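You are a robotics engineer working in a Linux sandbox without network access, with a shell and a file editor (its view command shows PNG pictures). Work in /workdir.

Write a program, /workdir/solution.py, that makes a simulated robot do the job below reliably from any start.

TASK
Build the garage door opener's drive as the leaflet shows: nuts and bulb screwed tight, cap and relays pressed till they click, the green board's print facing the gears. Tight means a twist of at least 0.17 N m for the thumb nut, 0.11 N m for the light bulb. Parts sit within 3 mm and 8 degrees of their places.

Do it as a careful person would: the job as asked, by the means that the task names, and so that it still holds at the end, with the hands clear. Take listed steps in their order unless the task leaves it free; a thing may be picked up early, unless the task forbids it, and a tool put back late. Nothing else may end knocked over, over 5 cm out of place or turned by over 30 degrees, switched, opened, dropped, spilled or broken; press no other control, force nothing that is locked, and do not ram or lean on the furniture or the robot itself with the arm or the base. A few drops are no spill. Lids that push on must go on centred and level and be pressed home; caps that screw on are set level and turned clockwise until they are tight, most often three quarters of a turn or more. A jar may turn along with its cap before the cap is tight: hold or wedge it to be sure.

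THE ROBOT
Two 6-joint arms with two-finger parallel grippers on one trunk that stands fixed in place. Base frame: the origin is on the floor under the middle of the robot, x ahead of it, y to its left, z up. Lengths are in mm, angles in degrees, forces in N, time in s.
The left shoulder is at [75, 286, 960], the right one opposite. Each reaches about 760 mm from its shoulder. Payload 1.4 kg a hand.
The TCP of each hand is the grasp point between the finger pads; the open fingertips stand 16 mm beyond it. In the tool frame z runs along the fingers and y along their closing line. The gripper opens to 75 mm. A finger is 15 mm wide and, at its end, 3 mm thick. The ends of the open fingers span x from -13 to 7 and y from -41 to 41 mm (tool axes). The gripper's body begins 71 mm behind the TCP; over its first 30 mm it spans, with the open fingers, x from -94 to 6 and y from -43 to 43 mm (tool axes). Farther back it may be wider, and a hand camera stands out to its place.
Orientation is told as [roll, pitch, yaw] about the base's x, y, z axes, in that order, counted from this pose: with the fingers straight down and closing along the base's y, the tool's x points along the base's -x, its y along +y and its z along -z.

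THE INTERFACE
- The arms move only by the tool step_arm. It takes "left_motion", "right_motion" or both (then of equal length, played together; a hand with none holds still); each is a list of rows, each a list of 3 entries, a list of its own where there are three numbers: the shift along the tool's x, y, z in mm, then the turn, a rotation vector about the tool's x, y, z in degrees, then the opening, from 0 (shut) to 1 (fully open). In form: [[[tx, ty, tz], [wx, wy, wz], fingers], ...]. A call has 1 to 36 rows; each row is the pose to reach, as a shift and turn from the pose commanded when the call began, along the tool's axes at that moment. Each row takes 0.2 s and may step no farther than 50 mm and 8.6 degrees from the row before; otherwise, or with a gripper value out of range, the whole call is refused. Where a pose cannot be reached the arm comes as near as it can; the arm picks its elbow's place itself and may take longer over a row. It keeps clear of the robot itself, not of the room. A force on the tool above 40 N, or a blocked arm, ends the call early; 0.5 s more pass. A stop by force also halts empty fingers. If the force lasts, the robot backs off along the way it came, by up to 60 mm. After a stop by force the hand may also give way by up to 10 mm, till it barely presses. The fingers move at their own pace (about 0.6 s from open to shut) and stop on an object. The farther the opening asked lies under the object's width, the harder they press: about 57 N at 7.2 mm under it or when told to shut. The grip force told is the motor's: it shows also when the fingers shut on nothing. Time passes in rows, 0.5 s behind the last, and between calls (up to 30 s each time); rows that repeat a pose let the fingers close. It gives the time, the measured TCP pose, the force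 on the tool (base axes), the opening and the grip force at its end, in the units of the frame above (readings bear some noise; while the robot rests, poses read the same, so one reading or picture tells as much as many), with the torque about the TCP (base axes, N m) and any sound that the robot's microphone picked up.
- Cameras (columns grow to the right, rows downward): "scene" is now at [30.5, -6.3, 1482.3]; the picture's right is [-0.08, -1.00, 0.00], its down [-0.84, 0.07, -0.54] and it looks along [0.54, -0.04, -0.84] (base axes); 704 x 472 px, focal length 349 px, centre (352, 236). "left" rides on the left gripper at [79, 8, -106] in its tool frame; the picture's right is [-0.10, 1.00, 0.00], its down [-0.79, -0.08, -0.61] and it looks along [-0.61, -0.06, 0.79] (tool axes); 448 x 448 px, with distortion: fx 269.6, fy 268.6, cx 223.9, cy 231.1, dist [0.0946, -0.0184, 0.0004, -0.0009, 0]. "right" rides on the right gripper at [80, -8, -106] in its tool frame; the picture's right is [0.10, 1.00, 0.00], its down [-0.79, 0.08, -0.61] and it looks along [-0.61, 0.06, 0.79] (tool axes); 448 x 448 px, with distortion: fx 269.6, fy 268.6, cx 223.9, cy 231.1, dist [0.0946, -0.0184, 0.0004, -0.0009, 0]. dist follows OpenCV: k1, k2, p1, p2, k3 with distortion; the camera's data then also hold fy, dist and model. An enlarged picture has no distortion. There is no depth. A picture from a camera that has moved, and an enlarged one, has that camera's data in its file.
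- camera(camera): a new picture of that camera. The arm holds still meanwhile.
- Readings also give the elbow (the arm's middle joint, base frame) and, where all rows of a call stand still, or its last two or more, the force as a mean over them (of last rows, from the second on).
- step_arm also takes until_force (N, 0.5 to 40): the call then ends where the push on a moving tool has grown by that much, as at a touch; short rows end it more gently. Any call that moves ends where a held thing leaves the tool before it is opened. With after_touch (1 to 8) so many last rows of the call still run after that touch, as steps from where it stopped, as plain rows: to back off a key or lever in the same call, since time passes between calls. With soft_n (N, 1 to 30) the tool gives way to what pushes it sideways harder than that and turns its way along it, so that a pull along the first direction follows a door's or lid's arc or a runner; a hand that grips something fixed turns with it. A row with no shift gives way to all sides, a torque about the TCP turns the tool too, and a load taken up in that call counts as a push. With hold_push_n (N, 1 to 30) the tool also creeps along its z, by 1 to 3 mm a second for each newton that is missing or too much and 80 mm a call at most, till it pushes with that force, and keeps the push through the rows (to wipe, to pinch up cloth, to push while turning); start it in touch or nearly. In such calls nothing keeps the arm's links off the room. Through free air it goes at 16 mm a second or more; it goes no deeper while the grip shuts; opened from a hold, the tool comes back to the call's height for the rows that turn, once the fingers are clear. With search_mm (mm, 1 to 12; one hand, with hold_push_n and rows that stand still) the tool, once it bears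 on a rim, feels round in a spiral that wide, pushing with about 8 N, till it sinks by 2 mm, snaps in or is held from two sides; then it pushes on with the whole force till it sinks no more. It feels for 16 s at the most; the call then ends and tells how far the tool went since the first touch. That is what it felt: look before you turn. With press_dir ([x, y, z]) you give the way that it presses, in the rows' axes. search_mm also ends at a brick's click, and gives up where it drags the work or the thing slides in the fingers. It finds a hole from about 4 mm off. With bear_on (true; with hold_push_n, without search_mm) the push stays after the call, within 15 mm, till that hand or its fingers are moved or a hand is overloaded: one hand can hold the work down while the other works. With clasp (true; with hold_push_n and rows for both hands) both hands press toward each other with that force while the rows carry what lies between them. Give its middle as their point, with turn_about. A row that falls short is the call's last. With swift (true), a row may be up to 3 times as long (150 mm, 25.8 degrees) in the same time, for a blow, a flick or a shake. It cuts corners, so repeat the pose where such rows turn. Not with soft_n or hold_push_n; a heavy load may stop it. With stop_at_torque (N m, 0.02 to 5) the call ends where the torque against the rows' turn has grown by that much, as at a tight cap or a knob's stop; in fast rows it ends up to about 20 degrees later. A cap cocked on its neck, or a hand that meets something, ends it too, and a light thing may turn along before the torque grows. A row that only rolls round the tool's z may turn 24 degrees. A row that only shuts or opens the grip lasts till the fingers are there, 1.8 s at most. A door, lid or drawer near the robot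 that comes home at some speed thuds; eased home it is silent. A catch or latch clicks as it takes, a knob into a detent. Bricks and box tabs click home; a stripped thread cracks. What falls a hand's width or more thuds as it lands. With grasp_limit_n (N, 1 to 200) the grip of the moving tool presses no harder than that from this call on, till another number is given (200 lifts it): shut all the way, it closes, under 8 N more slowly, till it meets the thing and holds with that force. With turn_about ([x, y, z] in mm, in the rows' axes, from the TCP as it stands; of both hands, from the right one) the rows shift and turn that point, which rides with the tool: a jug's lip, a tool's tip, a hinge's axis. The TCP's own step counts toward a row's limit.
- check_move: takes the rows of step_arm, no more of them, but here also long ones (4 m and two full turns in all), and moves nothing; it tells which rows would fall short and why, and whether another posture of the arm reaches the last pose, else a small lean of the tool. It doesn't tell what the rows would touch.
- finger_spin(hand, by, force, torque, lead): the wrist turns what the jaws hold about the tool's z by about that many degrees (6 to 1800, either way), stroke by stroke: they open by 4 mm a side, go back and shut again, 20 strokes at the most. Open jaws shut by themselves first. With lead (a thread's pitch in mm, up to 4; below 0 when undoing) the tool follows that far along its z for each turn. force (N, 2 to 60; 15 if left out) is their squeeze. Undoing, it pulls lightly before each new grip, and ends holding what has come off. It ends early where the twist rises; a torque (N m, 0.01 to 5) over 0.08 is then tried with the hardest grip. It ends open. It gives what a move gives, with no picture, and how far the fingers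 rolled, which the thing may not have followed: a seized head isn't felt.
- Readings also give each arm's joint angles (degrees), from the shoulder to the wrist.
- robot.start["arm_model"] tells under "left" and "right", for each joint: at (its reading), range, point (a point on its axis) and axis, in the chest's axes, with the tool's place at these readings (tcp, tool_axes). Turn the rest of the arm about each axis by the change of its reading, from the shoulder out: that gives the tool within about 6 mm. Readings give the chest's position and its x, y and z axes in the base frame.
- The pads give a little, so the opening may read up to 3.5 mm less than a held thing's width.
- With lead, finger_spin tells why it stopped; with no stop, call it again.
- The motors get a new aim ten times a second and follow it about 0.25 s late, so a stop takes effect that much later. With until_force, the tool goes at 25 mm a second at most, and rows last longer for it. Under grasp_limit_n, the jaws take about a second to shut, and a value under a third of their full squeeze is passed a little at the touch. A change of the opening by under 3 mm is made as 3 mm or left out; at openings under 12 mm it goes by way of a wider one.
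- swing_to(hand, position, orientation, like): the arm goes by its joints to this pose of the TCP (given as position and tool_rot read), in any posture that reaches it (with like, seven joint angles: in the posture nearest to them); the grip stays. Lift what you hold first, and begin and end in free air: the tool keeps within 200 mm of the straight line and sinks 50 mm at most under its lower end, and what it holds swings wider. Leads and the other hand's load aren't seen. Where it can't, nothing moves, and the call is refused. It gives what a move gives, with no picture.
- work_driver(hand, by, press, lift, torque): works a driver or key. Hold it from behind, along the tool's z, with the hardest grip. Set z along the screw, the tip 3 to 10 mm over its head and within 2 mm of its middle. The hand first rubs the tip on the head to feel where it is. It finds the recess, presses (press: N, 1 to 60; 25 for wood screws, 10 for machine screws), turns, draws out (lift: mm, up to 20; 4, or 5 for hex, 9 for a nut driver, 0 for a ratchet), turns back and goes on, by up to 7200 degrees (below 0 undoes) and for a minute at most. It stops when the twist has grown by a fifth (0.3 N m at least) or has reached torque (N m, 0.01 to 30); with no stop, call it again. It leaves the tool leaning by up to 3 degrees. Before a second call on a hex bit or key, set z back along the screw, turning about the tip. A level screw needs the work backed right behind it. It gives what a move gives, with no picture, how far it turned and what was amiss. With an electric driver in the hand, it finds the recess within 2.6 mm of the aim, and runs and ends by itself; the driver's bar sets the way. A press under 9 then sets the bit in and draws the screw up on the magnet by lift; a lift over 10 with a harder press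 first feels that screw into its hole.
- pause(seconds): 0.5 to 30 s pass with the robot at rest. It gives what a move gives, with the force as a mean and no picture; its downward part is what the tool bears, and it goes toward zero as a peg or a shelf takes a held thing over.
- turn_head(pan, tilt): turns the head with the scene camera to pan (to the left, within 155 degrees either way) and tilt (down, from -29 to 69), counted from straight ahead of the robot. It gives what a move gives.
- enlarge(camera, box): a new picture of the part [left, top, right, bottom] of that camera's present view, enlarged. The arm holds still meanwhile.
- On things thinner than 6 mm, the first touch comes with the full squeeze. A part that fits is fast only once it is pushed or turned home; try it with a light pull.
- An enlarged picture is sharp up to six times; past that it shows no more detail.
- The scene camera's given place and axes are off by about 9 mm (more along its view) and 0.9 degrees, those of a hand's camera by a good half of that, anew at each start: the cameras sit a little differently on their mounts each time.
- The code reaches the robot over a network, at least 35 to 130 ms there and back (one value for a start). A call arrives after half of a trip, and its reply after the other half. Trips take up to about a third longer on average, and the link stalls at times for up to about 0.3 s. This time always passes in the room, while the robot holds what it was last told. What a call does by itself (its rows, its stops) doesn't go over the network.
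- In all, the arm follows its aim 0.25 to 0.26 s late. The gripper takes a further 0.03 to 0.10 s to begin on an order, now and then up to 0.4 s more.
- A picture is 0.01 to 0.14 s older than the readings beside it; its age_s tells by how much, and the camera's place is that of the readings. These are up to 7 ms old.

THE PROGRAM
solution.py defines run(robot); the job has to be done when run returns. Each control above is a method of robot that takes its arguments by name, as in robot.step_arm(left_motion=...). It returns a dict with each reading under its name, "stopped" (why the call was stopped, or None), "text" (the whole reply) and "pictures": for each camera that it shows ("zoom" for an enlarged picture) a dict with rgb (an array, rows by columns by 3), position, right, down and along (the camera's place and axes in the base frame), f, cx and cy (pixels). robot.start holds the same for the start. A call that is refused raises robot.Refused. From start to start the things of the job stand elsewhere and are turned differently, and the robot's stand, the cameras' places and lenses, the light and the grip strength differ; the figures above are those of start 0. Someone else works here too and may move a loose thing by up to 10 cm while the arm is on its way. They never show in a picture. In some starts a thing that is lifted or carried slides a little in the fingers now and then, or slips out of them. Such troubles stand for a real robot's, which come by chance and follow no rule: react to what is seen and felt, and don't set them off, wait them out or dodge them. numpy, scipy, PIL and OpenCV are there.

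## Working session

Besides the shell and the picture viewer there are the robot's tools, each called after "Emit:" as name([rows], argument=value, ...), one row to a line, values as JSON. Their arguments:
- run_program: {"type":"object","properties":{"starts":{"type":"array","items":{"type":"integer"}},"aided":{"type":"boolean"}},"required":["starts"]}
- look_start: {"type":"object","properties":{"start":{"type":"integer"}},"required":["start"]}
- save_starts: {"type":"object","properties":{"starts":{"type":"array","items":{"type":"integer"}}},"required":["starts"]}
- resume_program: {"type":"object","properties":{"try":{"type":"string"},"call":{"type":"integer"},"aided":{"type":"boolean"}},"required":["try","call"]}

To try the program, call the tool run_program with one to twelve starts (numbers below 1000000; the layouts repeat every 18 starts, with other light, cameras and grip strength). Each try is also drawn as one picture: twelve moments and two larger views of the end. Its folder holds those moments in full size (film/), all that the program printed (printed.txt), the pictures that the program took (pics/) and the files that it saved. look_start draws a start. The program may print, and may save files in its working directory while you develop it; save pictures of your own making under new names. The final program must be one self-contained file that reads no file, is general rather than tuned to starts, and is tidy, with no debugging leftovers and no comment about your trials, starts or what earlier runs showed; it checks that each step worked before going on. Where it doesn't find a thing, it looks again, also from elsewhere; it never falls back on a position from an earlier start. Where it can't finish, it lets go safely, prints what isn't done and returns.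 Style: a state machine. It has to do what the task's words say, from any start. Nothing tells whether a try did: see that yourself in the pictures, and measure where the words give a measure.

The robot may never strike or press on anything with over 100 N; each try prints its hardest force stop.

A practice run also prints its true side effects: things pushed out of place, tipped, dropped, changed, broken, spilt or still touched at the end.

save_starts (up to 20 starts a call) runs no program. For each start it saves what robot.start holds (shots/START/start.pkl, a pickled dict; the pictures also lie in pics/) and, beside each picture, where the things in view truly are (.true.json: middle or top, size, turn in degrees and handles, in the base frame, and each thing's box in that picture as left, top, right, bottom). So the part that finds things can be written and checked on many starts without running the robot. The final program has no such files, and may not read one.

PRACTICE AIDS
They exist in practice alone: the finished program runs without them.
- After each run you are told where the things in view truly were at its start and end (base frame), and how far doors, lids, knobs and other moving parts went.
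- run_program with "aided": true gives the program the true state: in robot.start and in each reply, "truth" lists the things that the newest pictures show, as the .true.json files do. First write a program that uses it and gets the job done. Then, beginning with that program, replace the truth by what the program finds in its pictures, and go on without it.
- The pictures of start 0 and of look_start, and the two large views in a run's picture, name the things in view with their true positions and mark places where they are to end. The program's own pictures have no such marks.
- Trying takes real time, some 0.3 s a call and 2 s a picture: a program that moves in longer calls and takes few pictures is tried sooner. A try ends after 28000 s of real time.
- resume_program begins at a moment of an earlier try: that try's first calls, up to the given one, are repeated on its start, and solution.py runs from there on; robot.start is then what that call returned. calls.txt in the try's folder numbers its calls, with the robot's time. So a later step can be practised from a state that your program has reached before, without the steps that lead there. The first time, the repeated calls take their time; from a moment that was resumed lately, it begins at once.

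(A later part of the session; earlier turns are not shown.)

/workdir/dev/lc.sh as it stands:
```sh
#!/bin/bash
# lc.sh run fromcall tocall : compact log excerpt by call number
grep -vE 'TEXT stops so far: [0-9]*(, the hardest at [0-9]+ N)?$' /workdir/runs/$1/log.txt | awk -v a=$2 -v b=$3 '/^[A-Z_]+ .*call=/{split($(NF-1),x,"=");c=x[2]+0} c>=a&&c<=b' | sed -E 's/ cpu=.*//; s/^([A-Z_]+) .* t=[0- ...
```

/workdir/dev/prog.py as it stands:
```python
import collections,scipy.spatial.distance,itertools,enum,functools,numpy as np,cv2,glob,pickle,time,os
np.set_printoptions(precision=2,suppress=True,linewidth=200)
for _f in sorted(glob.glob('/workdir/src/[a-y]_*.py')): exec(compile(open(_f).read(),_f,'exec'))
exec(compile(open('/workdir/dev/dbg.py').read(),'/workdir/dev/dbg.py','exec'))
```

```bash
cd /workdir; grep -h "TEXT" runs/020_start29/log.txt | head -3; for s in 29 22 31 35; do echo "== $s"; dev/lc.sh 020_start$s 0 999 | grep "^SCREW\|^VERIFY" | sed -E 's/#[0-9]+ (bearings|sight)[^|]*\| //g; s/lag . \[[^]]*\] \| //g; s/TEXT stopped in row ([0-9]+) \([a-z ]*\): (.{12})[^|]*\|/<\1 \2>/g; s/stroke //g; s/False/F/g; s/True/T/g' | tail -n +4 | cut -c1-420; done
```

```text
   TEXT stopped in row 5 (left hand): the torque grew by the amount asked; the commanded pose is now the measured one
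   TEXT stopped in row 6 (left hand): the torque grew by the amount asked; the commanded pose is now the measured one
   TEXT stopped in row 12 (left hand): the torque grew by the amount asked; the commanded pose is now the measured one
== 29
VERIFY@190 | verify 0.66 [0.1 0.1 8.0] [0.1 8.0 0.3] 
SCREW@193 | screwing left [135.0 0.0] 30.00 7.99 | 44.00 F 19 0.06 | 44.00 F 19 0.05 | 44.00 F 19 0.03 | 44.00 F 19 0.12 | 44.00 F 19 0.07 | 44.00 F 19 0.05 | 44.00 F 19 0.05 | 44.00 F 19 0.04 | 44.00 F 19 0.05 | 44.00 F 19 0.08 
VERIFY@252 | verify 0.62 [0.1 0.3 2.7] [0.4 2.7 0.5] 
SCREW@255 | screwing left [135.0 0.0] 30.00 2.73 | 44.00 F 19 0.05 | 44.00 F 19 0.04 | 44.00 F 19 0.04 | 44.00 F 19 0.06 | 44.00 F 19 0.03 | 44.00 F 19 0.04 | <5 the torque g> 45.22 T 2 -0.07 | <6 the torque g> 45.92 T 2 -0.02 | lag l [0.0 -0.2 1.7 -1.5 -0.0 -0.0] 
VERIFY@302 | verify 0.64 [0.23 0.09 0.17] [0.26 0.17 0.80] 
VERIFY@337 | verify 0.64 [0.1 -0.1 9.4] [0.4 9.4 0.5] 
SCREW@345 | screwing left [105.0 30.0] 30.00 9.40 | 14.00 F 11 0.08 | 14.00 F 11 0.07 | 14.00 F 11 0.00 | 14.00 F 11 0.07 | 14.00 F 11 0.06 | 14.00 F 11 0.06 | 14.00 F 11 0.04 | 14.00 F 11 0.02 | 14.00 F 11 0.08 | 14.00 F 11 0.02 
VERIFY@402 | verify 0.66 [0.0 -0.1 1.7] [0.1 1.7 0.1] 
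SCREW@405 | screwing left [105.0 30.0] 35.00 1.71 | 14.00 F 11 0.02 | <12 the torque g> 14.00 T 9 -0.12 | <4 the torque g> 14.00 T 2 -0.03 
VERIFY@427 | verify 0.66 [-0.11 -0.20 0.23] [0.20 0.23 0.49] 
== 22
VERIFY@194 | verify 0.62 [0.2 0.0 6.6] [0.1 6.6 1.9] 
SCREW@197 | screwing left [480.0 345.0] 10.00 6.56 | 44.00 F 19 0.02 | 44.00 F 19 0.06 | 44.00 F 19 0.05 | 44.00 F 19 0.06 | 44.00 F 19 0.03 | 44.00 F 19 0.07 | 44.00 F 19 0.07 | 44.00 F 19 0.04 | 44.00 F 19 0.08 | 44.00 F 19 0.06 
VERIFY@244 | verify 0.67 [0.1 -0.1 2.4] [0.0 2.4 1.6] 
SCREW@247 | screwing left [480.0 345.0] 10.00 2.35 | 44.00 F 19 0.02 | 44.00 F 19 -0.01 | 44.00 F 19 0.06 | 44.00 F 19 0.06 | 44.00 F 19 0.00 | 44.00 F 19 0.11 | <7 the torque g> 50.45 T 4 -0.07 | <3 the torque g> 51.84 T 0 -0.08 
VERIFY@288 | verify 0.68 [0.21 -0.19 -0.05] [0.1 -0.1 1.7] 
VERIFY@343 | verify 0.66 [-0.1 -0.4 9.4] [0.0 9.4 0.6] 
SCREW@346 | screwing left [150.0 15.0] 30.00 9.35 | 14.00 F 19 0.06 | 14.00 F 19 0.08 | 14.00 F 19 0.06 | 14.00 F 19 0.01 | 14.00 F 19 0.03 | 14.00 F 19 0.03 | <13 the torque g> 14.00 T 10 -0.10 | <3 the torque g> 14.00 T 1 -0.13 
VERIFY@390 | verify 0.68 [0.12 -0.14 0.26] [0.19 0.26 0.45] 
== 31
VERIFY@178 | verify 0.60 [-0.3 -0.0 7.1] [0.2 7.1 2.0] 
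SCREW@181 | screwing left [465.0 330.0] 10.00 7.06 | 44.00 F 19 0.05 | 44.00 F 19 0.06 | 44.00 F 19 0.03 | 44.00 F 19 0.05 | 44.00 F 19 0.02 | 44.00 F 19 0.01 | 44.00 F 19 0.03 | 44.00 F 19 0.05 | 44.00 F 19 0.06 | 44.00 F 19 0.03 
VERIFY@230 | verify 0.68 [-0.1 -0.3 2.6] [0.1 2.6 1.6] 
SCREW@233 | screwing left [465.0 330.0] 10.00 2.57 | 44.00 F 19 0.03 | 44.00 F 19 0.06 | 44.00 F 19 0.00 | 44.00 F 19 0.02 | 44.00 F 19 0.06 | 44.00 F 19 0.09 | <7 the torque g> 47.36 T 5 -0.03 | <3 the torque g> 49.10 T 0 -0.02 
VERIFY@279 | verify 0.68 [-0.05 -0.19 -0.07] [0.1 -0.1 1.4] 
VERIFY@360 | verify 0.75 [0.0 -0.1 9.5] [0.2 9.5 0.2] 
SCREW@363 | screwing left [135.0 0.0] 30.00 9.49 | 14.00 F 19 0.03 | 14.00 F 19 0.02 | 14.00 F 19 0.03 | 14.00 F 19 0.10 | 14.00 F 19 0.07 | 14.00 F 19 0.02 | <14 the torque g> 14.00 T 11 -0.11 | <3 the torque g> 14.00 T 1 -0.15 
VERIFY@411 | verify 0.68 [0.04 -0.00 0.27] [0.07 0.27 0.17] 
== 35
VERIFY@213 | verify 0.66 [-0.1 0.2 7.5] [0.2 7.5 0.7] 
SCREW@216 | screwing left [480.0 345.0] 10.00 7.54 | 44.00 F 19 0.08 | 44.00 F 19 0.08 | 44.00 F 19 0.05 | 44.00 F 19 0.04 | 44.00 F 19 0.07 | 44.00 F 19 0.05 | 44.00 F 19 0.06 | 44.00 F 19 0.05 | 44.00 F 19 0.05 | 44.00 F 19 0.05 
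VERIFY@272 | verify 0.67 [0.1 -0.1 2.6] [0.1 2.6 1.8] 
SCREW@275 | screwing left [480.0 345.0] 10.00 2.62 | 44.00 F 19 0.04 | 44.00 F 19 0.07 | 44.00 F 19 0.07 | 44.00 F 19 0.08 | 44.00 F 19 0.06 | 44.00 F 19 0.09 | <7 the torque g> 46.71 T 4 -0.09 | <3 the torque g> 48.10 T 0 -0.06 
VERIFY@321 | verify 0.68 [0.14 -0.19 -0.10] [0.0 -0.1 1.8] 
VERIFY@372 | verify 0.66 [-0.0 -0.3 9.3] [0.1 9.3 0.5] 
SCREW@375 | screwing left [135.0 15.0] 35.00 9.25 | <17 the torque g> 14.00 T 14 -0.04 | 14.00 F 17 0.03 | 14.00 F 17 0.06 | 14.00 F 17 0.07 | 14.00 F 17 0.05 | 14.00 F 17 0.05 | 14.00 F 17 0.02 | <13 the torque g> 14.00 T 10 -0.09 | <3 the torque g> 14.00 T 1 -0.18 
VERIFY@427 | verify 0.64 [0.09 -0.26 0.31] [0.06 0.31 0.34] 
```

```bash
cd /workdir; cat dev/opts.py; cat solution.py; ls runs | tail -20; wc -l src/*
```

```text
def OPTS(s): return dict(only=lambda st:st.name in ('first spacer','second spacer','plate','first thumb nut','bulb'),limit=2400,troubles=3)
import sys,os,glob
sys.path.insert(0,'/workdir/dev')
from prog import *
def run(robot):
    s=int(os.getcwd().split('start')[-1].split('_')[0]); resume=None; only=None
    if robot.start['clock']>1:
        for d in sorted(glob.glob(f'/workdir/runs/*_start{s}')):
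            if not os.path.exists(d+'/calls.txt'): continue
            for l in open(d+'/calls.txt'):
                w=l.split()
                if len(w)>2 and w[0].isdigit() and abs(float(w[1])-robot.start['clock'])<.06 and os.path.exists(f'{d}/st/{w[0]}.pkl') and not resume: resume=f'{d}/st/{w[0]}.pkl'
        print('resume',resume); assert resume
    exec(open('/workdir/dev/opts.py').read(),globals())
    dev_run(robot,resume=resume,**OPTS(s))
014_start30
014_start33
015_start30
016_start30
017_start21
017_start22
017_start23
017_start25
017_start26
017_start29
017_start31
017_start32
017_start34
017_start35
018_start29
019_start29
020_start22
020_start29
020_start31
020_start35
   138 src/a_geometry.py
   157 src/b_shape.py
   243 src/c_vision.py
   364 src/d_things.py
   125 src/e_arm.py
   340 src/f_world.py
   255 src/g_hand.py
   347 src/h_plan.py
   613 src/j_job.py
  2582 total
```

```bash
cd /workdir; cat src/j_job.py
```

```text
# ---------------------------------------------------------------------------------------------
# The job, as a state machine
# ---------------------------------------------------------------------------------------------
State = enum.Enum('State', 'SURVEY CALIBRATE NEXT LOCATE SEARCH STUDY APPROACH GRASP INSPECT HANDOVER SET_DOWN CARRY '
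                           'INSERT PRESS RELEASE VERIFY PUSH SCREW RECOVER FINISH DONE')
SEEN = 0.42           # the least score of a sighting that is believed


class Job:
    TROUBLES_PER_STEP, HANDOVERS_PER_PICK = 10, 7

    def __init__(self, robot):
        self.world = World(robot)
        self.hands = [Hand(robot, 'left'), Hand(robot, 'right')]
        self.todo = list(STEPS)
        self.step = self.plan = self.hand = self.part = self.pick = self.offer = None
        self.spin, self.short, self.width, self.conviction, self.turned = np.eye(4), 0.0, 0.0, 0.0, 0.0
        self.troubles = self.handovers = self.insertions = 0
        self.fastened = False

    def run(self, state=State.SURVEY):
        while state is not State.DONE and self.troubles <= self.TROUBLES_PER_STEP + 3:
            try:
                debug_state(self, state)
                state = getattr(self, state.name.lower())()
            except (Trouble, self.world.robot.Refused) as trouble:
                state = self.setback(trouble, State.RECOVER)
        print('not done: ' + ', '.join(step.name for step in self.todo) if self.todo else 'the drive is built')

    def setback(self, trouble, state):
        """Tells of a trouble, and goes on with that state unless there have been too many."""
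        print(f'{self.step.name if self.step else "setting up"}: {trouble}')
        self.troubles += 1
        return state if self.step and self.troubles <= self.TROUBLES_PER_STEP else State.FINISH

    @property
    def kind(self):
        return self.step.kind

    def travel(self, hand, T):
        other = self.hands[self.hands[0] is hand]
        hand.follow(route(self.world, hand, T, other))

    def park(self, *hands):
        for hand in hands:
            if norm(hand.tool[:3, 3] - hand.home[:3, 3]) > 30:
                self.travel(hand, hand.home)

    def missing(self):
        """How many parts of each kind are neither built in nor known to lie somewhere."""
        return collections.Counter(step.kind for step in self.todo) - collections.Counter(t.kind for t in self.world.loose)

    def bearings(self, hand, doubt=4.0):
        """Sets the hand that brings a part right by the chassis: by its own camera, and by the head's if need be."""
        if hand.take_bearings(self.world, doubt) and not self.step.hidden:
            return
        world, kind = self.world, self.kind
        view, X = world.look_at_chassis(world.chassis.X), hand.tool @ hand.held.X
        others = [(hand_solids(hand.gap), hand.tool)]
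        chassis = world.refit_chassis(world.chassis.X, view, others=others + [(kind.shape, X)])
        if chassis is None or world.moved(chassis) > 5:
            world.follow_chassis()
            raise Trouble('the chassis is not where it was')
        view.T = world.chassis.X @ inv(chassis) @ view.T
        others += world.in_the_way(view, apply(X, kind.middle))
        ray = np.r_[unit(X[:3, 3] - view.T[:3, 3]), 0, 0, 0]
        stiffness, across = spread(2.5, 1) + 100 * np.outer(ray, ray), np.eye(6) - np.outer(ray, ray)
        match = search(kind.shape, [X], view, stiffness, 7 * view.scale(X[:3, 3]), others, reaches=(7, 5, 3, 3))[0]
        debug_watch(hand, kind, view, match, X, others)
        if match.score > SEEN + 0.08 and match.count > 40:
            match.information = across @ match.information @ across
            hand.set_right(match.X @ inv(X), match)

    def way_round(self, view, X, before):
        """A sighted pose, turned over if the pictures so far speak for that."""
        kind = self.kind
        agreement = round(kind.face @ X[:3, :3].T @ before[:3, :3] @ kind.face)
        conviction = self.conviction * agreement + kind.telling(view, X)
        self.conviction = min(abs(conviction), 2.0)
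        return X @ kind.flip if conviction < 0 else X

    def sight(self, hand, thing, shift=3.0, turn=4.0, rivals=()):
        """Fits a part that is not in the hand, in a new picture."""
        view = hand.look_at(thing.kind, thing.X, 6 + 3 * shift)
        others = self.world.in_the_way(view, thing.middle, thing)
        return view, hand.sight(thing.kind, view, thing.X, others, shift, turn, rivals)

    def view_closely(self, thing, earlier):
        """Takes the hand that is best placed for it to where it sees a part well."""
        options = [(*viewpoint(self.world, hand, thing, earlier), hand) for hand in self.hands]
        cost, T, hand = min(options, key=lambda option: option[0] + norm(thing.middle - option[2].linkage.base) / 60)
        if cost >= NEVER:
            raise Trouble('no hand gets near the part')
        self.park(self.plan.other(hand))
        hand.set_gap(FULLY_OPEN)
        self.travel(hand, T)
        return hand

    # Getting to know the bench and the hands

    def survey(self):
        world = self.world
        for hand in self.hands:
            hand.swing(hand.home)
        for pan, tilt in World.HEAD_POSES:
            world.turn_head(pan, tilt)
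            if world.find_fixtures():
                world.review(afresh=True)
                world.find_parts(self.missing(), world.views, world.look_at)
                return State.CALIBRATE
        raise Trouble('the chassis and its trays are not to be seen')

    def calibrate(self):
        over = self.world.chassis.X[:3, 3] + 190 * EZ
        for hand in self.hands:
            hand.set_gap(FULLY_OPEN)
            bearing, doubt, fingers = heading(over - hand.linkage.base), 20.0, hand.find_fingers()
            for turn, lean, back in ((0, 20, 130), (35, 25, 90), (-35, 25, 90), (0, 45, 20)):
                self.travel(hand, pose(aim(bearing + turn, lean), over - back * level(bearing + turn / 2)))
                fingers = fingers or hand.find_fingers()
                if fingers and hand.take_bearings(self.world, doubt):
                    doubt = 8.0
            self.park(hand)
            if not hand.calibration.sightings:
                raise Trouble(f'the {hand.side} camera finds neither its fingers nor the chassis')
        return State.NEXT

    def next(self):
        if not self.todo:
            return State.FINISH
        self.step, self.part, self.spin = self.todo[0], None, np.eye(4)
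        self.troubles, self.turned, self.fastened = 0, 0.0, False
        self.plan = Plan(self.world, self.hands, self.step)
        return State.LOCATE

    # Finding and taking a part

    def locate(self):
        world = self.world
        self.park(*self.hands)
        world.review(afresh=not self.missing())
        world.follow_chassis()
        world.find_parts(self.missing(), world.views, world.look_at)
        if not self.candidates():
            known, world.loose = world.loose, []
            world.find_parts(collections.Counter([self.kind]), world.views, world.look_at)
            found = [thing.middle for thing in world.loose]
            world.loose += [thing for thing in known if all(norm(thing.middle - at) > 20 for at in found)]
        parts = self.candidates()
        if len(parts) > 1:
            parts.sort(key=lambda thing: (not self.near_seat(thing.X, 15), self.plan.pick(thing, self.hands).cost))
        self.part = parts[0] if parts else None
        return State.STUDY if parts else State.SEARCH

    def search(self):
        """Looks for the part from elsewhere, with the hands' cameras."""
        world = self.world
        for hand, T in lookouts(world, self.hands):
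            self.park(self.plan.other(hand))
            hand.set_gap(FULLY_OPEN)
            self.travel(hand, T)
            view = hand.look_around()
            view.wood = world.bare_wood(view)
            look_at = functools.partial(hand.look_around, wood=view.wood)
            world.find_parts(collections.Counter([self.kind]), [view], look_at, least=0.75)
            debug_search(world, view, self.kind)
            if self.candidates():
                self.part = self.candidates()[0]
                return State.STUDY
        world.mistakes = []
        raise Trouble('the part is not to be seen')

    def candidates(self):
        return [thing for thing in self.world.loose if thing.kind is self.kind]

    def rivals(self):
        """The other poses in which the part might lie."""
        kind, middle = self.kind, self.part.middle
        return [([kind.at(R, middle) for R in kind.rests], 0.7, 0.02), ([kind.at(R, middle) for R in kind.leans], 8, -0.04)]

    def adopt(self, hand, seen):
        """Takes a hand's sighting as the part's pose, and sets the hand right by where the part must rest."""
        kind, world, before = self.kind, self.world, hand.tool
        middle = apply(seen, kind.middle)
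        if world.chassis.distance(middle[None] * (1, 1, 0) + world.table * EZ, 1)[0] < 0.5:
            hand.take_bearings(world, 8.0)
            self.part.X = hand.tool @ inv(before) @ seen
            return
        for point, eye in ((self.part.middle, world.camera.T[:3, 3]), (middle, middle + 500 * EZ)):
            expected = apply(world.rested(kind, kind.at(seen[:3, :3], point), eye), kind.middle)
            if norm(expected - middle) < 8:
                hand.calibration.learn(hand.q, shifted(before, expected - middle), recentred(spread(1.5, 2), before[:3, 3] - middle))
                break
        self.part.X = hand.tool @ inv(before) @ seen

    def study(self):
        """Looks at the part from near by, till it is clear how it lies. If that fails, it is looked for anew."""
        part, kind, views, self.conviction = self.part, self.kind, [], 0.0
        try:
            while len(views) < 3:
                hand = self.view_closely(part, views)
                view, match = self.sight(hand, part, 6, 6, self.rivals())
                views.append(view)
                if match.score > SEEN:
                    self.adopt(hand, max(kind.ways(self.way_round(view, match.X, part.X)), key=lambda way: way[2, 2]))
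                    if self.conviction > 0.6 or len(views) == 3:
                        self.hand = hand
                        return State.VERIFY if self.near_seat(part.X, 4) else State.APPROACH
                elif len(views) > 1:
                    break
            raise Trouble('the part is not where it seemed to be')
        except (Trouble, self.world.robot.Refused):
            self.world.forget(part)
            raise

    def approach(self):
        part = self.part
        self.pick = self.plan.pick(part, self.hands)
        if self.pick.cost >= NEVER:
            self.world.forget(part)
            raise Trouble('no hand can take the part')
        hand = self.hand = self.pick.hand
        self.park(self.plan.other(hand))
        hand.set_gap(max(self.pick.gap, 55))
        self.travel(hand, shifted(part.X @ self.pick.G, HOVER * EZ))
        match = self.sight(hand, part, 5, 4)[1]
        if match.score < SEEN:
            raise Trouble('the part is no longer where it was')
        self.adopt(hand, match.X)
        again = self.plan.pick(part, [hand], near=hand.tool)
        self.pick = again if again.cost < NEVER else self.pick
        debug('pick', hand.side, self.pick.cost, 'lean', self.plan.grips.lean[self.pick.family], 'width', self.pick.width, self.pick.gap,
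              'seat', self.plan.seating[hand][self.pick.family], 'tilt', angle(part.X[:3, 2], EZ), part.middle)
        if norm(difference(part.X @ self.pick.G, hand.tool)[3:]) > 15:
            self.travel(hand, shifted(part.X @ self.pick.G, HOVER * EZ))
        hand.retreat = shifted(part.X @ self.pick.G, HOVER * EZ)
        hand.set_gap(self.pick.gap if self.pick.gap > 40 else 40)
        hand.glide(shifted(part.X @ self.pick.G, 32 * EZ))
        match = self.sight(hand, part)[1]
        if match.score < SEEN:
            raise Trouble('the part is no longer where it was')
        part.X = match.X
        return State.GRASP

    def close_on(self, hand, X, grip):
        """Takes hold of the part at X."""
        hand.follow(hand.line(X @ grip.G), 10, within=2.5)
        for within in (1.3, 1.8, 2.5):
            hand.settle(X @ grip.G, within)
        debug('reached', apply(inv(X @ grip.G), hand.tool[:3, 3]))
        hand.grip(self.kind.squeeze, grip.width)
        debug('closed', hand.gap, grip.width, apply(inv(X @ grip.G), hand.tool[:3, 3]))
        held = inv(hand.tool) @ X
        held[1, 3] = inv(grip.G)[1, 3]
        hand.held, self.width = Thing(self.kind.shape, self.plan.grips.squaring[grip.family] @ held, self.kind), hand.gap + 1

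    def grasp(self):
        hand = self.hand
        self.plan.count_try(hand, self.pick.family)
        hand.set_gap(self.pick.gap)
        self.close_on(hand, self.part.X, self.pick)
        self.world.loose.remove(self.part)
        self.handovers, self.insertions, self.turned, self.fastened = 0, 0, 0.0, False
        hand.back_off()
        return State.INSPECT

    def has_part(self, hand):
        return hand.held is not None and hand.gap > max(0.3, self.width - 9)

    def check_hold(self, hand, thorough=False):
        """Looks how the part sits in the fingers, if the view is free; tells by how far its ends have moved in them."""
        if not self.has_part(hand):
            raise Trouble('the part has left the fingers')
        kind, X = self.kind, hand.tool @ hand.held.X
        point, axis = apply(hand.tool, GRIP_POINT), hand.tool[:3, 1]
        view = hand.look_at(kind, X, 14)
        others = self.world.in_the_way(view, apply(X, kind.middle))
        free, shown = (len(seen_edges(kind.shape, X, view, hand.in_the_way() + more)[0]) for more in ([], others))
        if shown < 0.7 * free:
            debug('hidden', shown, free)
            return 0.0
        swung = [([turned(X, axis * a, point)], 3, -0.01) for a in (-8, -4, 4, 8)]
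        match = hand.sight(kind, view, X, others, 2.5, 3, swung if thorough else ())
        if match.score < 0.5:
            swung = [([turned(X, axis * a, point) for a in range(-60, 61, 10)], 8, -0.04)]
            match = max(match, hand.sight(kind, view, X, others, 6, 6, swung), key=lambda m: m.evidence)
        if match.score < SEEN - 0.05:
            raise Trouble('the part is not to be seen in the fingers')
        seen = self.way_round(view, match.X, X)
        hand.held.X = inv(hand.tool) @ seen
        if kind.round:
            self.spin = self.spin @ kind.spin(heading((inv(X) @ seen)[:3, 0]))
        ends = [0 * EZ, kind.height * EZ] if kind.round else kind.skin
        return norm(apply(seen, ends) - apply(X, ends)).max()

    def inspect(self):
        hand = self.hand
        self.check_hold(hand, thorough=True)
        ways = self.kind.ways(hand.held.X)
        costs, shorts = seating(self.world, hand, self.step, self.kind.spins @ inv(ways)[:, None], self.width)
< truncated lines 301-318 >
            return State.INSPECT
        X = giver.tool @ giver.held.X
        taker.set_gap(max(handover.width + 14, 55))
        self.travel(taker, X @ handover.G @ pose(at=-HOVER * EZ))
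        taker.retreat = taker.tool
        for back, shift in ((HOVER, 6.0), (28, 3.0)):
            if back < HOVER:
                taker.set_gap(max(handover.width + 14, 40))
                taker.glide(X @ handover.G @ pose(at=-back * EZ))
            fingers = [(finger_solids(giver.gap), X @ inv(giver.held.X))]
            match = taker.sight(self.kind, taker.look_at(self.kind, X, 6 + 3 * shift), X, fingers, shift, 1.5)
            if match.score < SEEN - 0.05:
                raise Trouble('the other hand does not see the part')
            X = match.X
        taker.set_gap(max(handover.width + 9, 16))
        self.close_on(taker, X, handover)
        self.plan.count_try(taker, handover.family, -1)
        giver.held, giver.retreat, taker.retreat, self.hand = None, giver.tool @ pose(at=-50 * EZ), None, taker
        giver.set_gap(max(giver.gap + 10, 16))
        giver.back_off()
        self.park(giver)
        return State.INSPECT

    def put_down(self, hand):
        T = resting_place(self.world, hand)
        self.travel(hand, shifted(T, HOVER * EZ))
        hand.retreat = hand.tool
        hand.follow(hand.line(shifted(T, -3 * EZ)), 8, within=4)
        self.world.loose.append(Thing(self.kind.shape, T @ hand.held.X, self.kind))
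        self.let_go(hand)

    def set_down(self):
        self.put_down(self.hand)
        raise Trouble('the part has been put down to be taken anew')

    def let_go(self, hand):
        """Takes off any push, opens the fingers and lifts them clear."""
        hand.relax()
        hand.set_gap(max(self.width + 7, 15))
        hand.held = None
        hand.back_off()

    # Seating it

    def over_seat(self, height, aside=(0, 0, 0), turn=(0, 0, 0)):
        """The tool's pose that has the held part so high over its seat, and so far off it in the chassis' axes."""
        X = self.world.seat(self.step) @ pose(rot(turn), height * EZ + aside) @ self.spin
        return X @ inv(self.hand.held.X)

    def off_seat(self):
        """Where the held part's foot is, counted from its seat in the chassis' axes."""
        return (inv(self.world.seat(self.step)) @ self.hand.tool @ self.hand.held.X)[:3, 3]

    def misplaced(self, X):
        """How far the part at X is from its seat sideways and upward, and by what angle it is turned from it."""
        kind, seat = self.kind, self.world.seat(self.step)
        off = apply(X, kind.middle) - apply(seat, kind.middle)
        ways = kind.ways(X)
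        if kind.round:
            return norm(off[:2]), off[2], angle(ways[:, :3, 2], EZ).min()
        return norm(off[:2]), off[2], norm(difference(ways[:, None] @ kind.spins, seat)[..., 3:]).min()

    def near_seat(self, X, within):
        aside, up, turn = self.misplaced(X)
        return aside < within and -2 * within < up < within + self.step.rest * bool(self.step.thread) and turn < 2.4 * within

    def carry(self):
        self.travel(self.hand, self.over_seat(self.step.clear + ABOVE_ENTRY))
        self.bearings(self.hand, 6.0)
        return State.INSPECT if self.check_hold(self.hand) > 4 else State.INSERT

    def lower(self, aside):
        """Lowers the held part toward its seat, working it past what it catches on. Tells if it has arrived."""
        hand, step = self.hand, self.step
        goal, stalls, drift = self.short + step.rest, 0, np.zeros(3)
        twists = (6 if self.kind.round else 2) * np.array([0, 1, 0, -1, 0, 1, 0, -1, 0])
        while stalls < 4:
            before = self.off_seat()
            if stalls:
                poses = np.array([self.over_seat(0, aside + drift, twist * EZ) for twist in twists])
                hand.bear_down(poses, self.world.seat(step)[:3, 3], 2 + stalls)
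                drift -= 0.8 * (self.off_seat() - aside) * (1, 1, 0)
            else:
                stage = 11 if before[2] > step.entry - 5 else 25
                hand.follow(hand.line(self.over_seat(max(before[2] - stage, self.short - 2), aside)), stage / 2.2, within=5)
            off = self.off_seat()
            debug('lowered', stalls, off, 'entry', step.entry)
            if norm(off[:2]) > (3.0 if self.kind is BOARD else 4.5) + off[2] / 30:
                return False
            if off[2] < min(goal + 2, step.entry - 3):
                return True
            stalls = 0 if before[2] - off[2] > (2.5 if stalls else 7.5) else stalls + 1
        return off[2] < min(goal + 4, step.entry - 4)

    def line_up(self, height, aside, turn=(0, 0, 0)):
        """Comes down to just over the seat, and makes sure there of the hand's place. Tells if it is near enough."""
        hand = self.hand
        hand.glide(self.over_seat(height, aside, turn), 10)
        self.bearings(hand)
        for _ in range(3):
            if norm((self.off_seat() - aside)[:2]) > (1.5 if self.step.hidden else 0.9):
                hand.settle(self.over_seat(height, aside, turn), 0)
        debug('aligned', self.off_seat(), aside)
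        return norm((self.off_seat() - aside)[:2]) < 2.5

    def cant_in(self, attempt):
        """Starts the board in its guides: one corner goes in first and feels for its guide's back, then the other."""
        hand, entry = self.hand, self.step.entry
        poses = np.array([self.over_seat(entry, side * EX, 8 * side * EY) for side in (-1, 1)])
        costs = pose_costs(self.world, hand, poses, hand_spheres(self.width, margin=5), (0, 12))
        side = (-1, 1)[np.argmin(costs + 4 * np.roll((0, 1), attempt))]
        hand.follow(hand.line(self.over_seat(entry + ABOVE_ENTRY, -2 * side * EX, 8 * side * EY)), 10)
        if not self.line_up(entry + 9, -2 * side * EX, 8 * side * EY):
            return False
        for height, along, cant in ((entry - 2.5, -2, 8), (entry - 3, 4, 8), (entry - 7, 3, 0)):
            hand.follow(hand.line(self.over_seat(height, along * side * EX, cant * side * EY)), 4, within=4)
            debug('canted', side, self.off_seat(), rotvec(inv(self.world.seat(self.step)) @ hand.tool @ hand.held.X))
        return True

    def insert(self):
        hand, step = self.hand, self.step
        self.insertions += 1
        hand.retreat, hand.sounds = self.over_seat(step.clear + ABOVE_ENTRY), ''
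        for attempt in range(7):
            aside = (1.0 + 0.25 * attempt) * level(137 * attempt + 60 * self.insertions)
            aside *= attempt + self.insertions > 1 and not step.hidden
            ready = self.cant_in(attempt) if self.kind is BOARD else self.line_up(step.entry + 5, aside)
            if ready and self.lower(aside):
                return State.PRESS if step.click else State.RELEASE
            hand.relax()
            hand.follow(hand.line(shifted(hand.tool, (step.entry + 17 - self.off_seat()[2]) * EZ)), 8, within=3)
            if self.check_hold(hand) > 4:
                hand.back_off()
                return State.INSPECT
        raise Trouble('the part does not go in')

    def press(self):
        """Presses the held part home. A relay that does not click stays in its socket, to be pushed from above."""
        self.fastened = self.hand.hears_click(self.over_seat(0), self.world.seat(self.step)[:3, 3], self.step.click)
        if not self.fastened and self.kind is not RELAY:
            raise Trouble('the part does not click')
        return State.RELEASE

    def release(self):
        hand, world = self.hand, self.world
        self.part = Thing(self.kind.shape, world.seat(self.step) @ self.spin, self.kind)
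        if self.step.thread:
            self.part.X[2, 3] += min(self.off_seat()[2], self.step.rest)
        world.loose.append(self.part)
        hand.retreat = shifted(hand.tool, min(40, hand.retreat[2, 3] - hand.tool[2, 3]) * EZ)
        self.let_go(hand)
        self.fastened &= 'pop' not in hand.sounds
        return State.VERIFY

    def on_axis(self, view, X):
        """A sighted pose, slid along the line of sight toward the seat by what the distance is in doubt."""
        middle, slides = apply(X, self.kind.middle), np.linspace(-5, 5, 51)
        moves = np.outer(slides, unit(middle - view.T[:3, 3]))
        off = middle + moves - apply(self.world.seat(self.step), self.kind.middle)
        return shifted(X, moves[np.argmin(norm(np.minimum(off, (np.inf, np.inf, 0))) ** 2 + 0.04 * slides ** 2)])

    def verify(self):
        """Looks whether the part sits where it should, from other sides too if the first view leaves doubt."""
        hand, part, views, misplaced = self.hand, self.part, [], None
        hand.set_gap(max(hand.gap, 55))
        while len(views) < 3:
            hand = self.view_closely(part, views) if views else hand
            oriented = hand.take_bearings(self.world, 6.0 if views else 4.0)
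            view, match = self.sight(hand, part, 4, 0.5 if self.kind is BULB else 3)
            views.append(view)
            if not oriented or match.score < SEEN or match.count < 60:
                continue
            X = self.way_round(view, self.on_axis(view, match.X), part.X)
            debug('verify', match.score, apply(inv(self.world.chassis.X), X[:3, 3]) - self.step.seat[:3, 3], np.array(self.misplaced(X)))
            if self.near_seat(X, 3.5 if self.turned else 2.6):
                part.X, self.hand = shifted(self.world.seat(self.step) @ self.spin, self.misplaced(X)[1] * EZ), hand
                return self.fasten()
            if match.score > SEEN + 0.15:
                misplaced = X
        if self.turned > 400:
            return self.setback('the part is not to be seen on its thread', self.fasten())
        if misplaced is None:
            self.world.loose.remove(part)
            raise Trouble('the part is not to be seen in its place')
        part.X = misplaced
        return self.setback('the part does not sit in its place', State.APPROACH)

    def fasten(self):
        """What comes next for a part that sits in its place."""
        step = self.step
        if step.thread and (not self.fastened or self.misplaced(self.part.X)[1] > 1 + 0.7 * step.thread.lead):
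            if self.fastened or self.turned > 720 * (1 + step.rest / step.thread.lead):
                self.fastened = False
                return self.setback('the part has not screwed home', State.SCREW)
            return State.SCREW
        if step.click and not self.fastened:
            return State.PUSH
        self.world.loose.remove(self.part)
        self.part.X = self.world.seat(step) @ self.spin
        self.world.placed[step] = self.part
        self.todo.remove(step)
        return State.NEXT

    def come_over(self, hand, T):
        """Brings an empty hand over a pose in the chassis."""
        self.hand = hand
        self.park(self.plan.other(hand))
        self.travel(hand, shifted(T, ABOVE_ENTRY * EZ))
        hand.retreat, hand.sounds = hand.tool, ''
        hand.take_bearings(self.world, 6.0)

    def push(self):
        """Presses the part home with the tips of the shut fingers."""
        hand, T = plan_push(self.world, self.hands, self.part)
        self.come_over(hand, T)
        hand.set_gap(0)
        hand.glide(shifted(T, 5 * EZ), 10)
        hand.follow(hand.line(T), 5, within=3)
        self.fastened = hand.hears_click(T, self.part.middle, self.step.click + 5)
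        hand.back_off()
        return State.VERIFY if self.fastened else self.setback('the part does not click', State.APPROACH)

    def stroke(self, hand, poses, squeeze):
        """Grips the part, turns it through these poses or till it resists more than a tight one must, and comes back
        open. Tells at what share of the way it resisted, if it did."""
        path, push = hand.joints(poses), min(2 + 1.5 * self.troubles, 6)
        if not np.isfinite(path).all():
            raise Trouble(f'the {hand.side} arm cannot reach that far')
        hand.grip(squeeze, self.width)
        aims = hand.trail(hand.paced(path, 36))
        resisted = hand.turn(aims + [hand.pushing(q, self.part.middle, push) for q in aims], 1.3 * self.step.thread.tight)
        reached = np.argmin(norm(path - hand.q))
        debug('stroke', squeeze, resisted, reached, hand.twist)
        hand.relax()
        hand.set_gap(self.width + 10)
        hand.follow(path[reached::-1], 44)
        return resisted, reached / (len(path) - 1)

    def screw(self):
        """Turns the part on by some strokes, or till it resists twice running, the second time at once. The squeeze
        lets the fingers slip well before the thread is harmed."""
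        thread, stroke = self.step.thread, plan_stroke(self.world, self.hands, self.step)
        hand, self.width, sweep = stroke.hand, stroke.width, np.ptp(stroke.angles)
        poses, height = self.world.seat(self.step) @ self.kind.spin(stroke.angles) @ stroke.G, self.misplaced(self.part.X)[1]
        debug('screwing', hand.side, stroke.angles[[0, -1]], angle(stroke.G[:3, 2], -EZ), height)
        hand.set_gap(self.width + 10)
        self.come_over(hand, shifted(poses[0], max(height, 0) * EZ))
        hand.glide(shifted(poses[0], max(height, 0) * EZ), 10)
        hand.take_bearings(self.world)
        hand.settle(shifted(poses[0], max(height, 0) * EZ))
        resisted = False
        for _ in range(10):
            squeeze = thread.squeeze * np.clip(1 - 0.4 * height / thread.lead, 1, 1.5)
            before, (resisted, share) = resisted, self.stroke(hand, shifted(poses, max(height, 0) * EZ), squeeze)
            self.part.X[2, 3] = self.world.seat(self.step)[2, 3] + max(height, 0)
            self.turned += share * sweep
            height -= thread.lead * share * sweep / 360
            self.fastened = before and resisted and share * sweep < 50
            if self.fastened:
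                break
        hand.back_off()
        return State.VERIFY

    # Trouble and the end

    def free_hands(self):
        for hand in self.hands:
            if not self.has_part(hand):
                hand.held = None
                if hand.retreat is not None and hand.opening == 0:
                    hand.relax()
                    hand.set_gap(max(hand.gap + 9, 16))
        for hand in sorted(self.hands, key=lambda hand: hand.held is not None):
            hand.back_off()
        return next((hand for hand in self.hands if hand.held), None)

    def recover(self):
        holder = self.free_hands()
        if holder is None:
            return State.VERIFY if self.part in self.world.loose and self.near_seat(self.part.X, 2.6) else State.LOCATE
        self.hand = holder
        self.park(self.plan.other(holder))
        return State.INSPECT if self.troubles % 3 else State.SET_DOWN

    def finish(self):
        holder = self.free_hands()
        if holder:
            self.put_down(holder)
        if self.world.chassis:
            self.park(*self.hands)
        return State.DONE


def run(robot):
    Job(robot).run()
```

```bash
cd /workdir; echo "def OPTS(s): return dict(only=None,limit=12000,troubles=8)" > dev/opts.py; cat dev/prog.py; cat dev/build.py; cat dev/tr.sh dev/lc.sh; df -h /workdir | tail -1; du -sh runs; free -m
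```

```text
import collections,scipy.spatial.distance,itertools,enum,functools,numpy as np,cv2,glob,pickle,time,os
np.set_printoptions(precision=2,suppress=True,linewidth=200)
for _f in sorted(glob.glob('/workdir/src/[a-y]_*.py')): exec(compile(open(_f).read(),_f,'exec'))
exec(compile(open('/workdir/dev/dbg.py').read(),'/workdir/dev/dbg.py','exec'))
import ast,glob,sys
HEAD='''"""Builds the garage door opener's drive with two arms, part by part in the leaflet's order.

The chassis, the trays and the parts are found by fitting their shapes to the edges in the cameras' pictures. The
same pictures teach where the hands truly are. Each part is looked at closely, taken, passed from hand to hand if
it lies the wrong way round, seated, pressed or screwed home, and looked at again before the next one is begun.
Lengths are in mm, angles in degrees, forces in N; a pose is a 4 x 4 matrix in the base frame.
"""
import collections
import enum
import functools
import itertools

import cv2
import numpy as np
import scipy.spatial.distance

'''
def build():
    parts=[]
    for f in sorted(glob.glob('/workdir/src/[a-y]_*.py')):
        s=open(f).read(); L=s.split('\n'); drop=set()
        for n in ast.walk(ast.parse(s)):
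            if isinstance(n,ast.Expr) and isinstance(n.value,ast.Call) and getattr(n.value.func,'id','').startswith('debug'): drop|=set(range(n.lineno-1,n.end_lineno))
        parts.append('\n'.join(l for i,l in enumerate(L) if i not in drop).strip('\n')+'\n')
    s=HEAD+'\n\n'.join(parts); ast.parse(s); assert 'debug' not in s
    return s
if __name__=='__main__':
    s=build(); open(sys.argv[1],'w').write(s); L=s.split('\n')
    print(len(L),'lines; over 120:',sum(len(l)>120 for l in L),'max',max(map(len,L)))
#!/bin/bash
cd /workdir/runs; for r in "$@"; do echo "== $r"; awk '/^[A-Z_]+ .*call=/{c=$1"@"substr($(NF-1),6)} /!!/{$1="";print c,$0} /thud|crack/{print c,"THUD"}' $r/log.txt | sed -E 's/stopped: stopped in row [0-9]+ \([a-z ]+\)//; s/; the commanded.*//' | cut -c1-115 | grep -v "not done\|is built"; done
#!/bin/bash
# lc.sh run fromcall tocall : compact log excerpt by call number
grep -vE 'TEXT stops so far: [0-9]*(, the hardest at [0-9]+ N)?$' /workdir/runs/$1/log.txt | awk -v a=$2 -v b=$3 '/^[A-Z_]+ .*call=/{split($(NF-1),x,"=");c=x[2]+0} c>=a&&c<=b' | sed -E 's/ cpu=.*//; s/^([A-Z_]+) .* t=[0-9]+ call=/\1@/; s/ entry [0-9.]+//; s/(bearings . [0-9.]+ [0-9]+) \[([^ ]+ [^ ]+ [^ ]+).*/\1 [\2]/; s/ \[0.00 0.00 0.00\]//; s/^ +//; s/^(stroke [0-9.]+ \[[^]]*\]).*/\1/; s/TEXT stops so far[^\/]*\/ //; s/; the commanded pose.*//' | cut -c1-130 | awk '/^[A-Z_]+@/{printf "\n%s ",$0;next}{printf "| %s ",$0}'; echo
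/dev/vda        252G   31G   51G  38% /
29G	runs
               total        used        free      shared  buff/cache   available
Mem:            3984         378        3406          13         471        3605
Swap:              0           0           0
```

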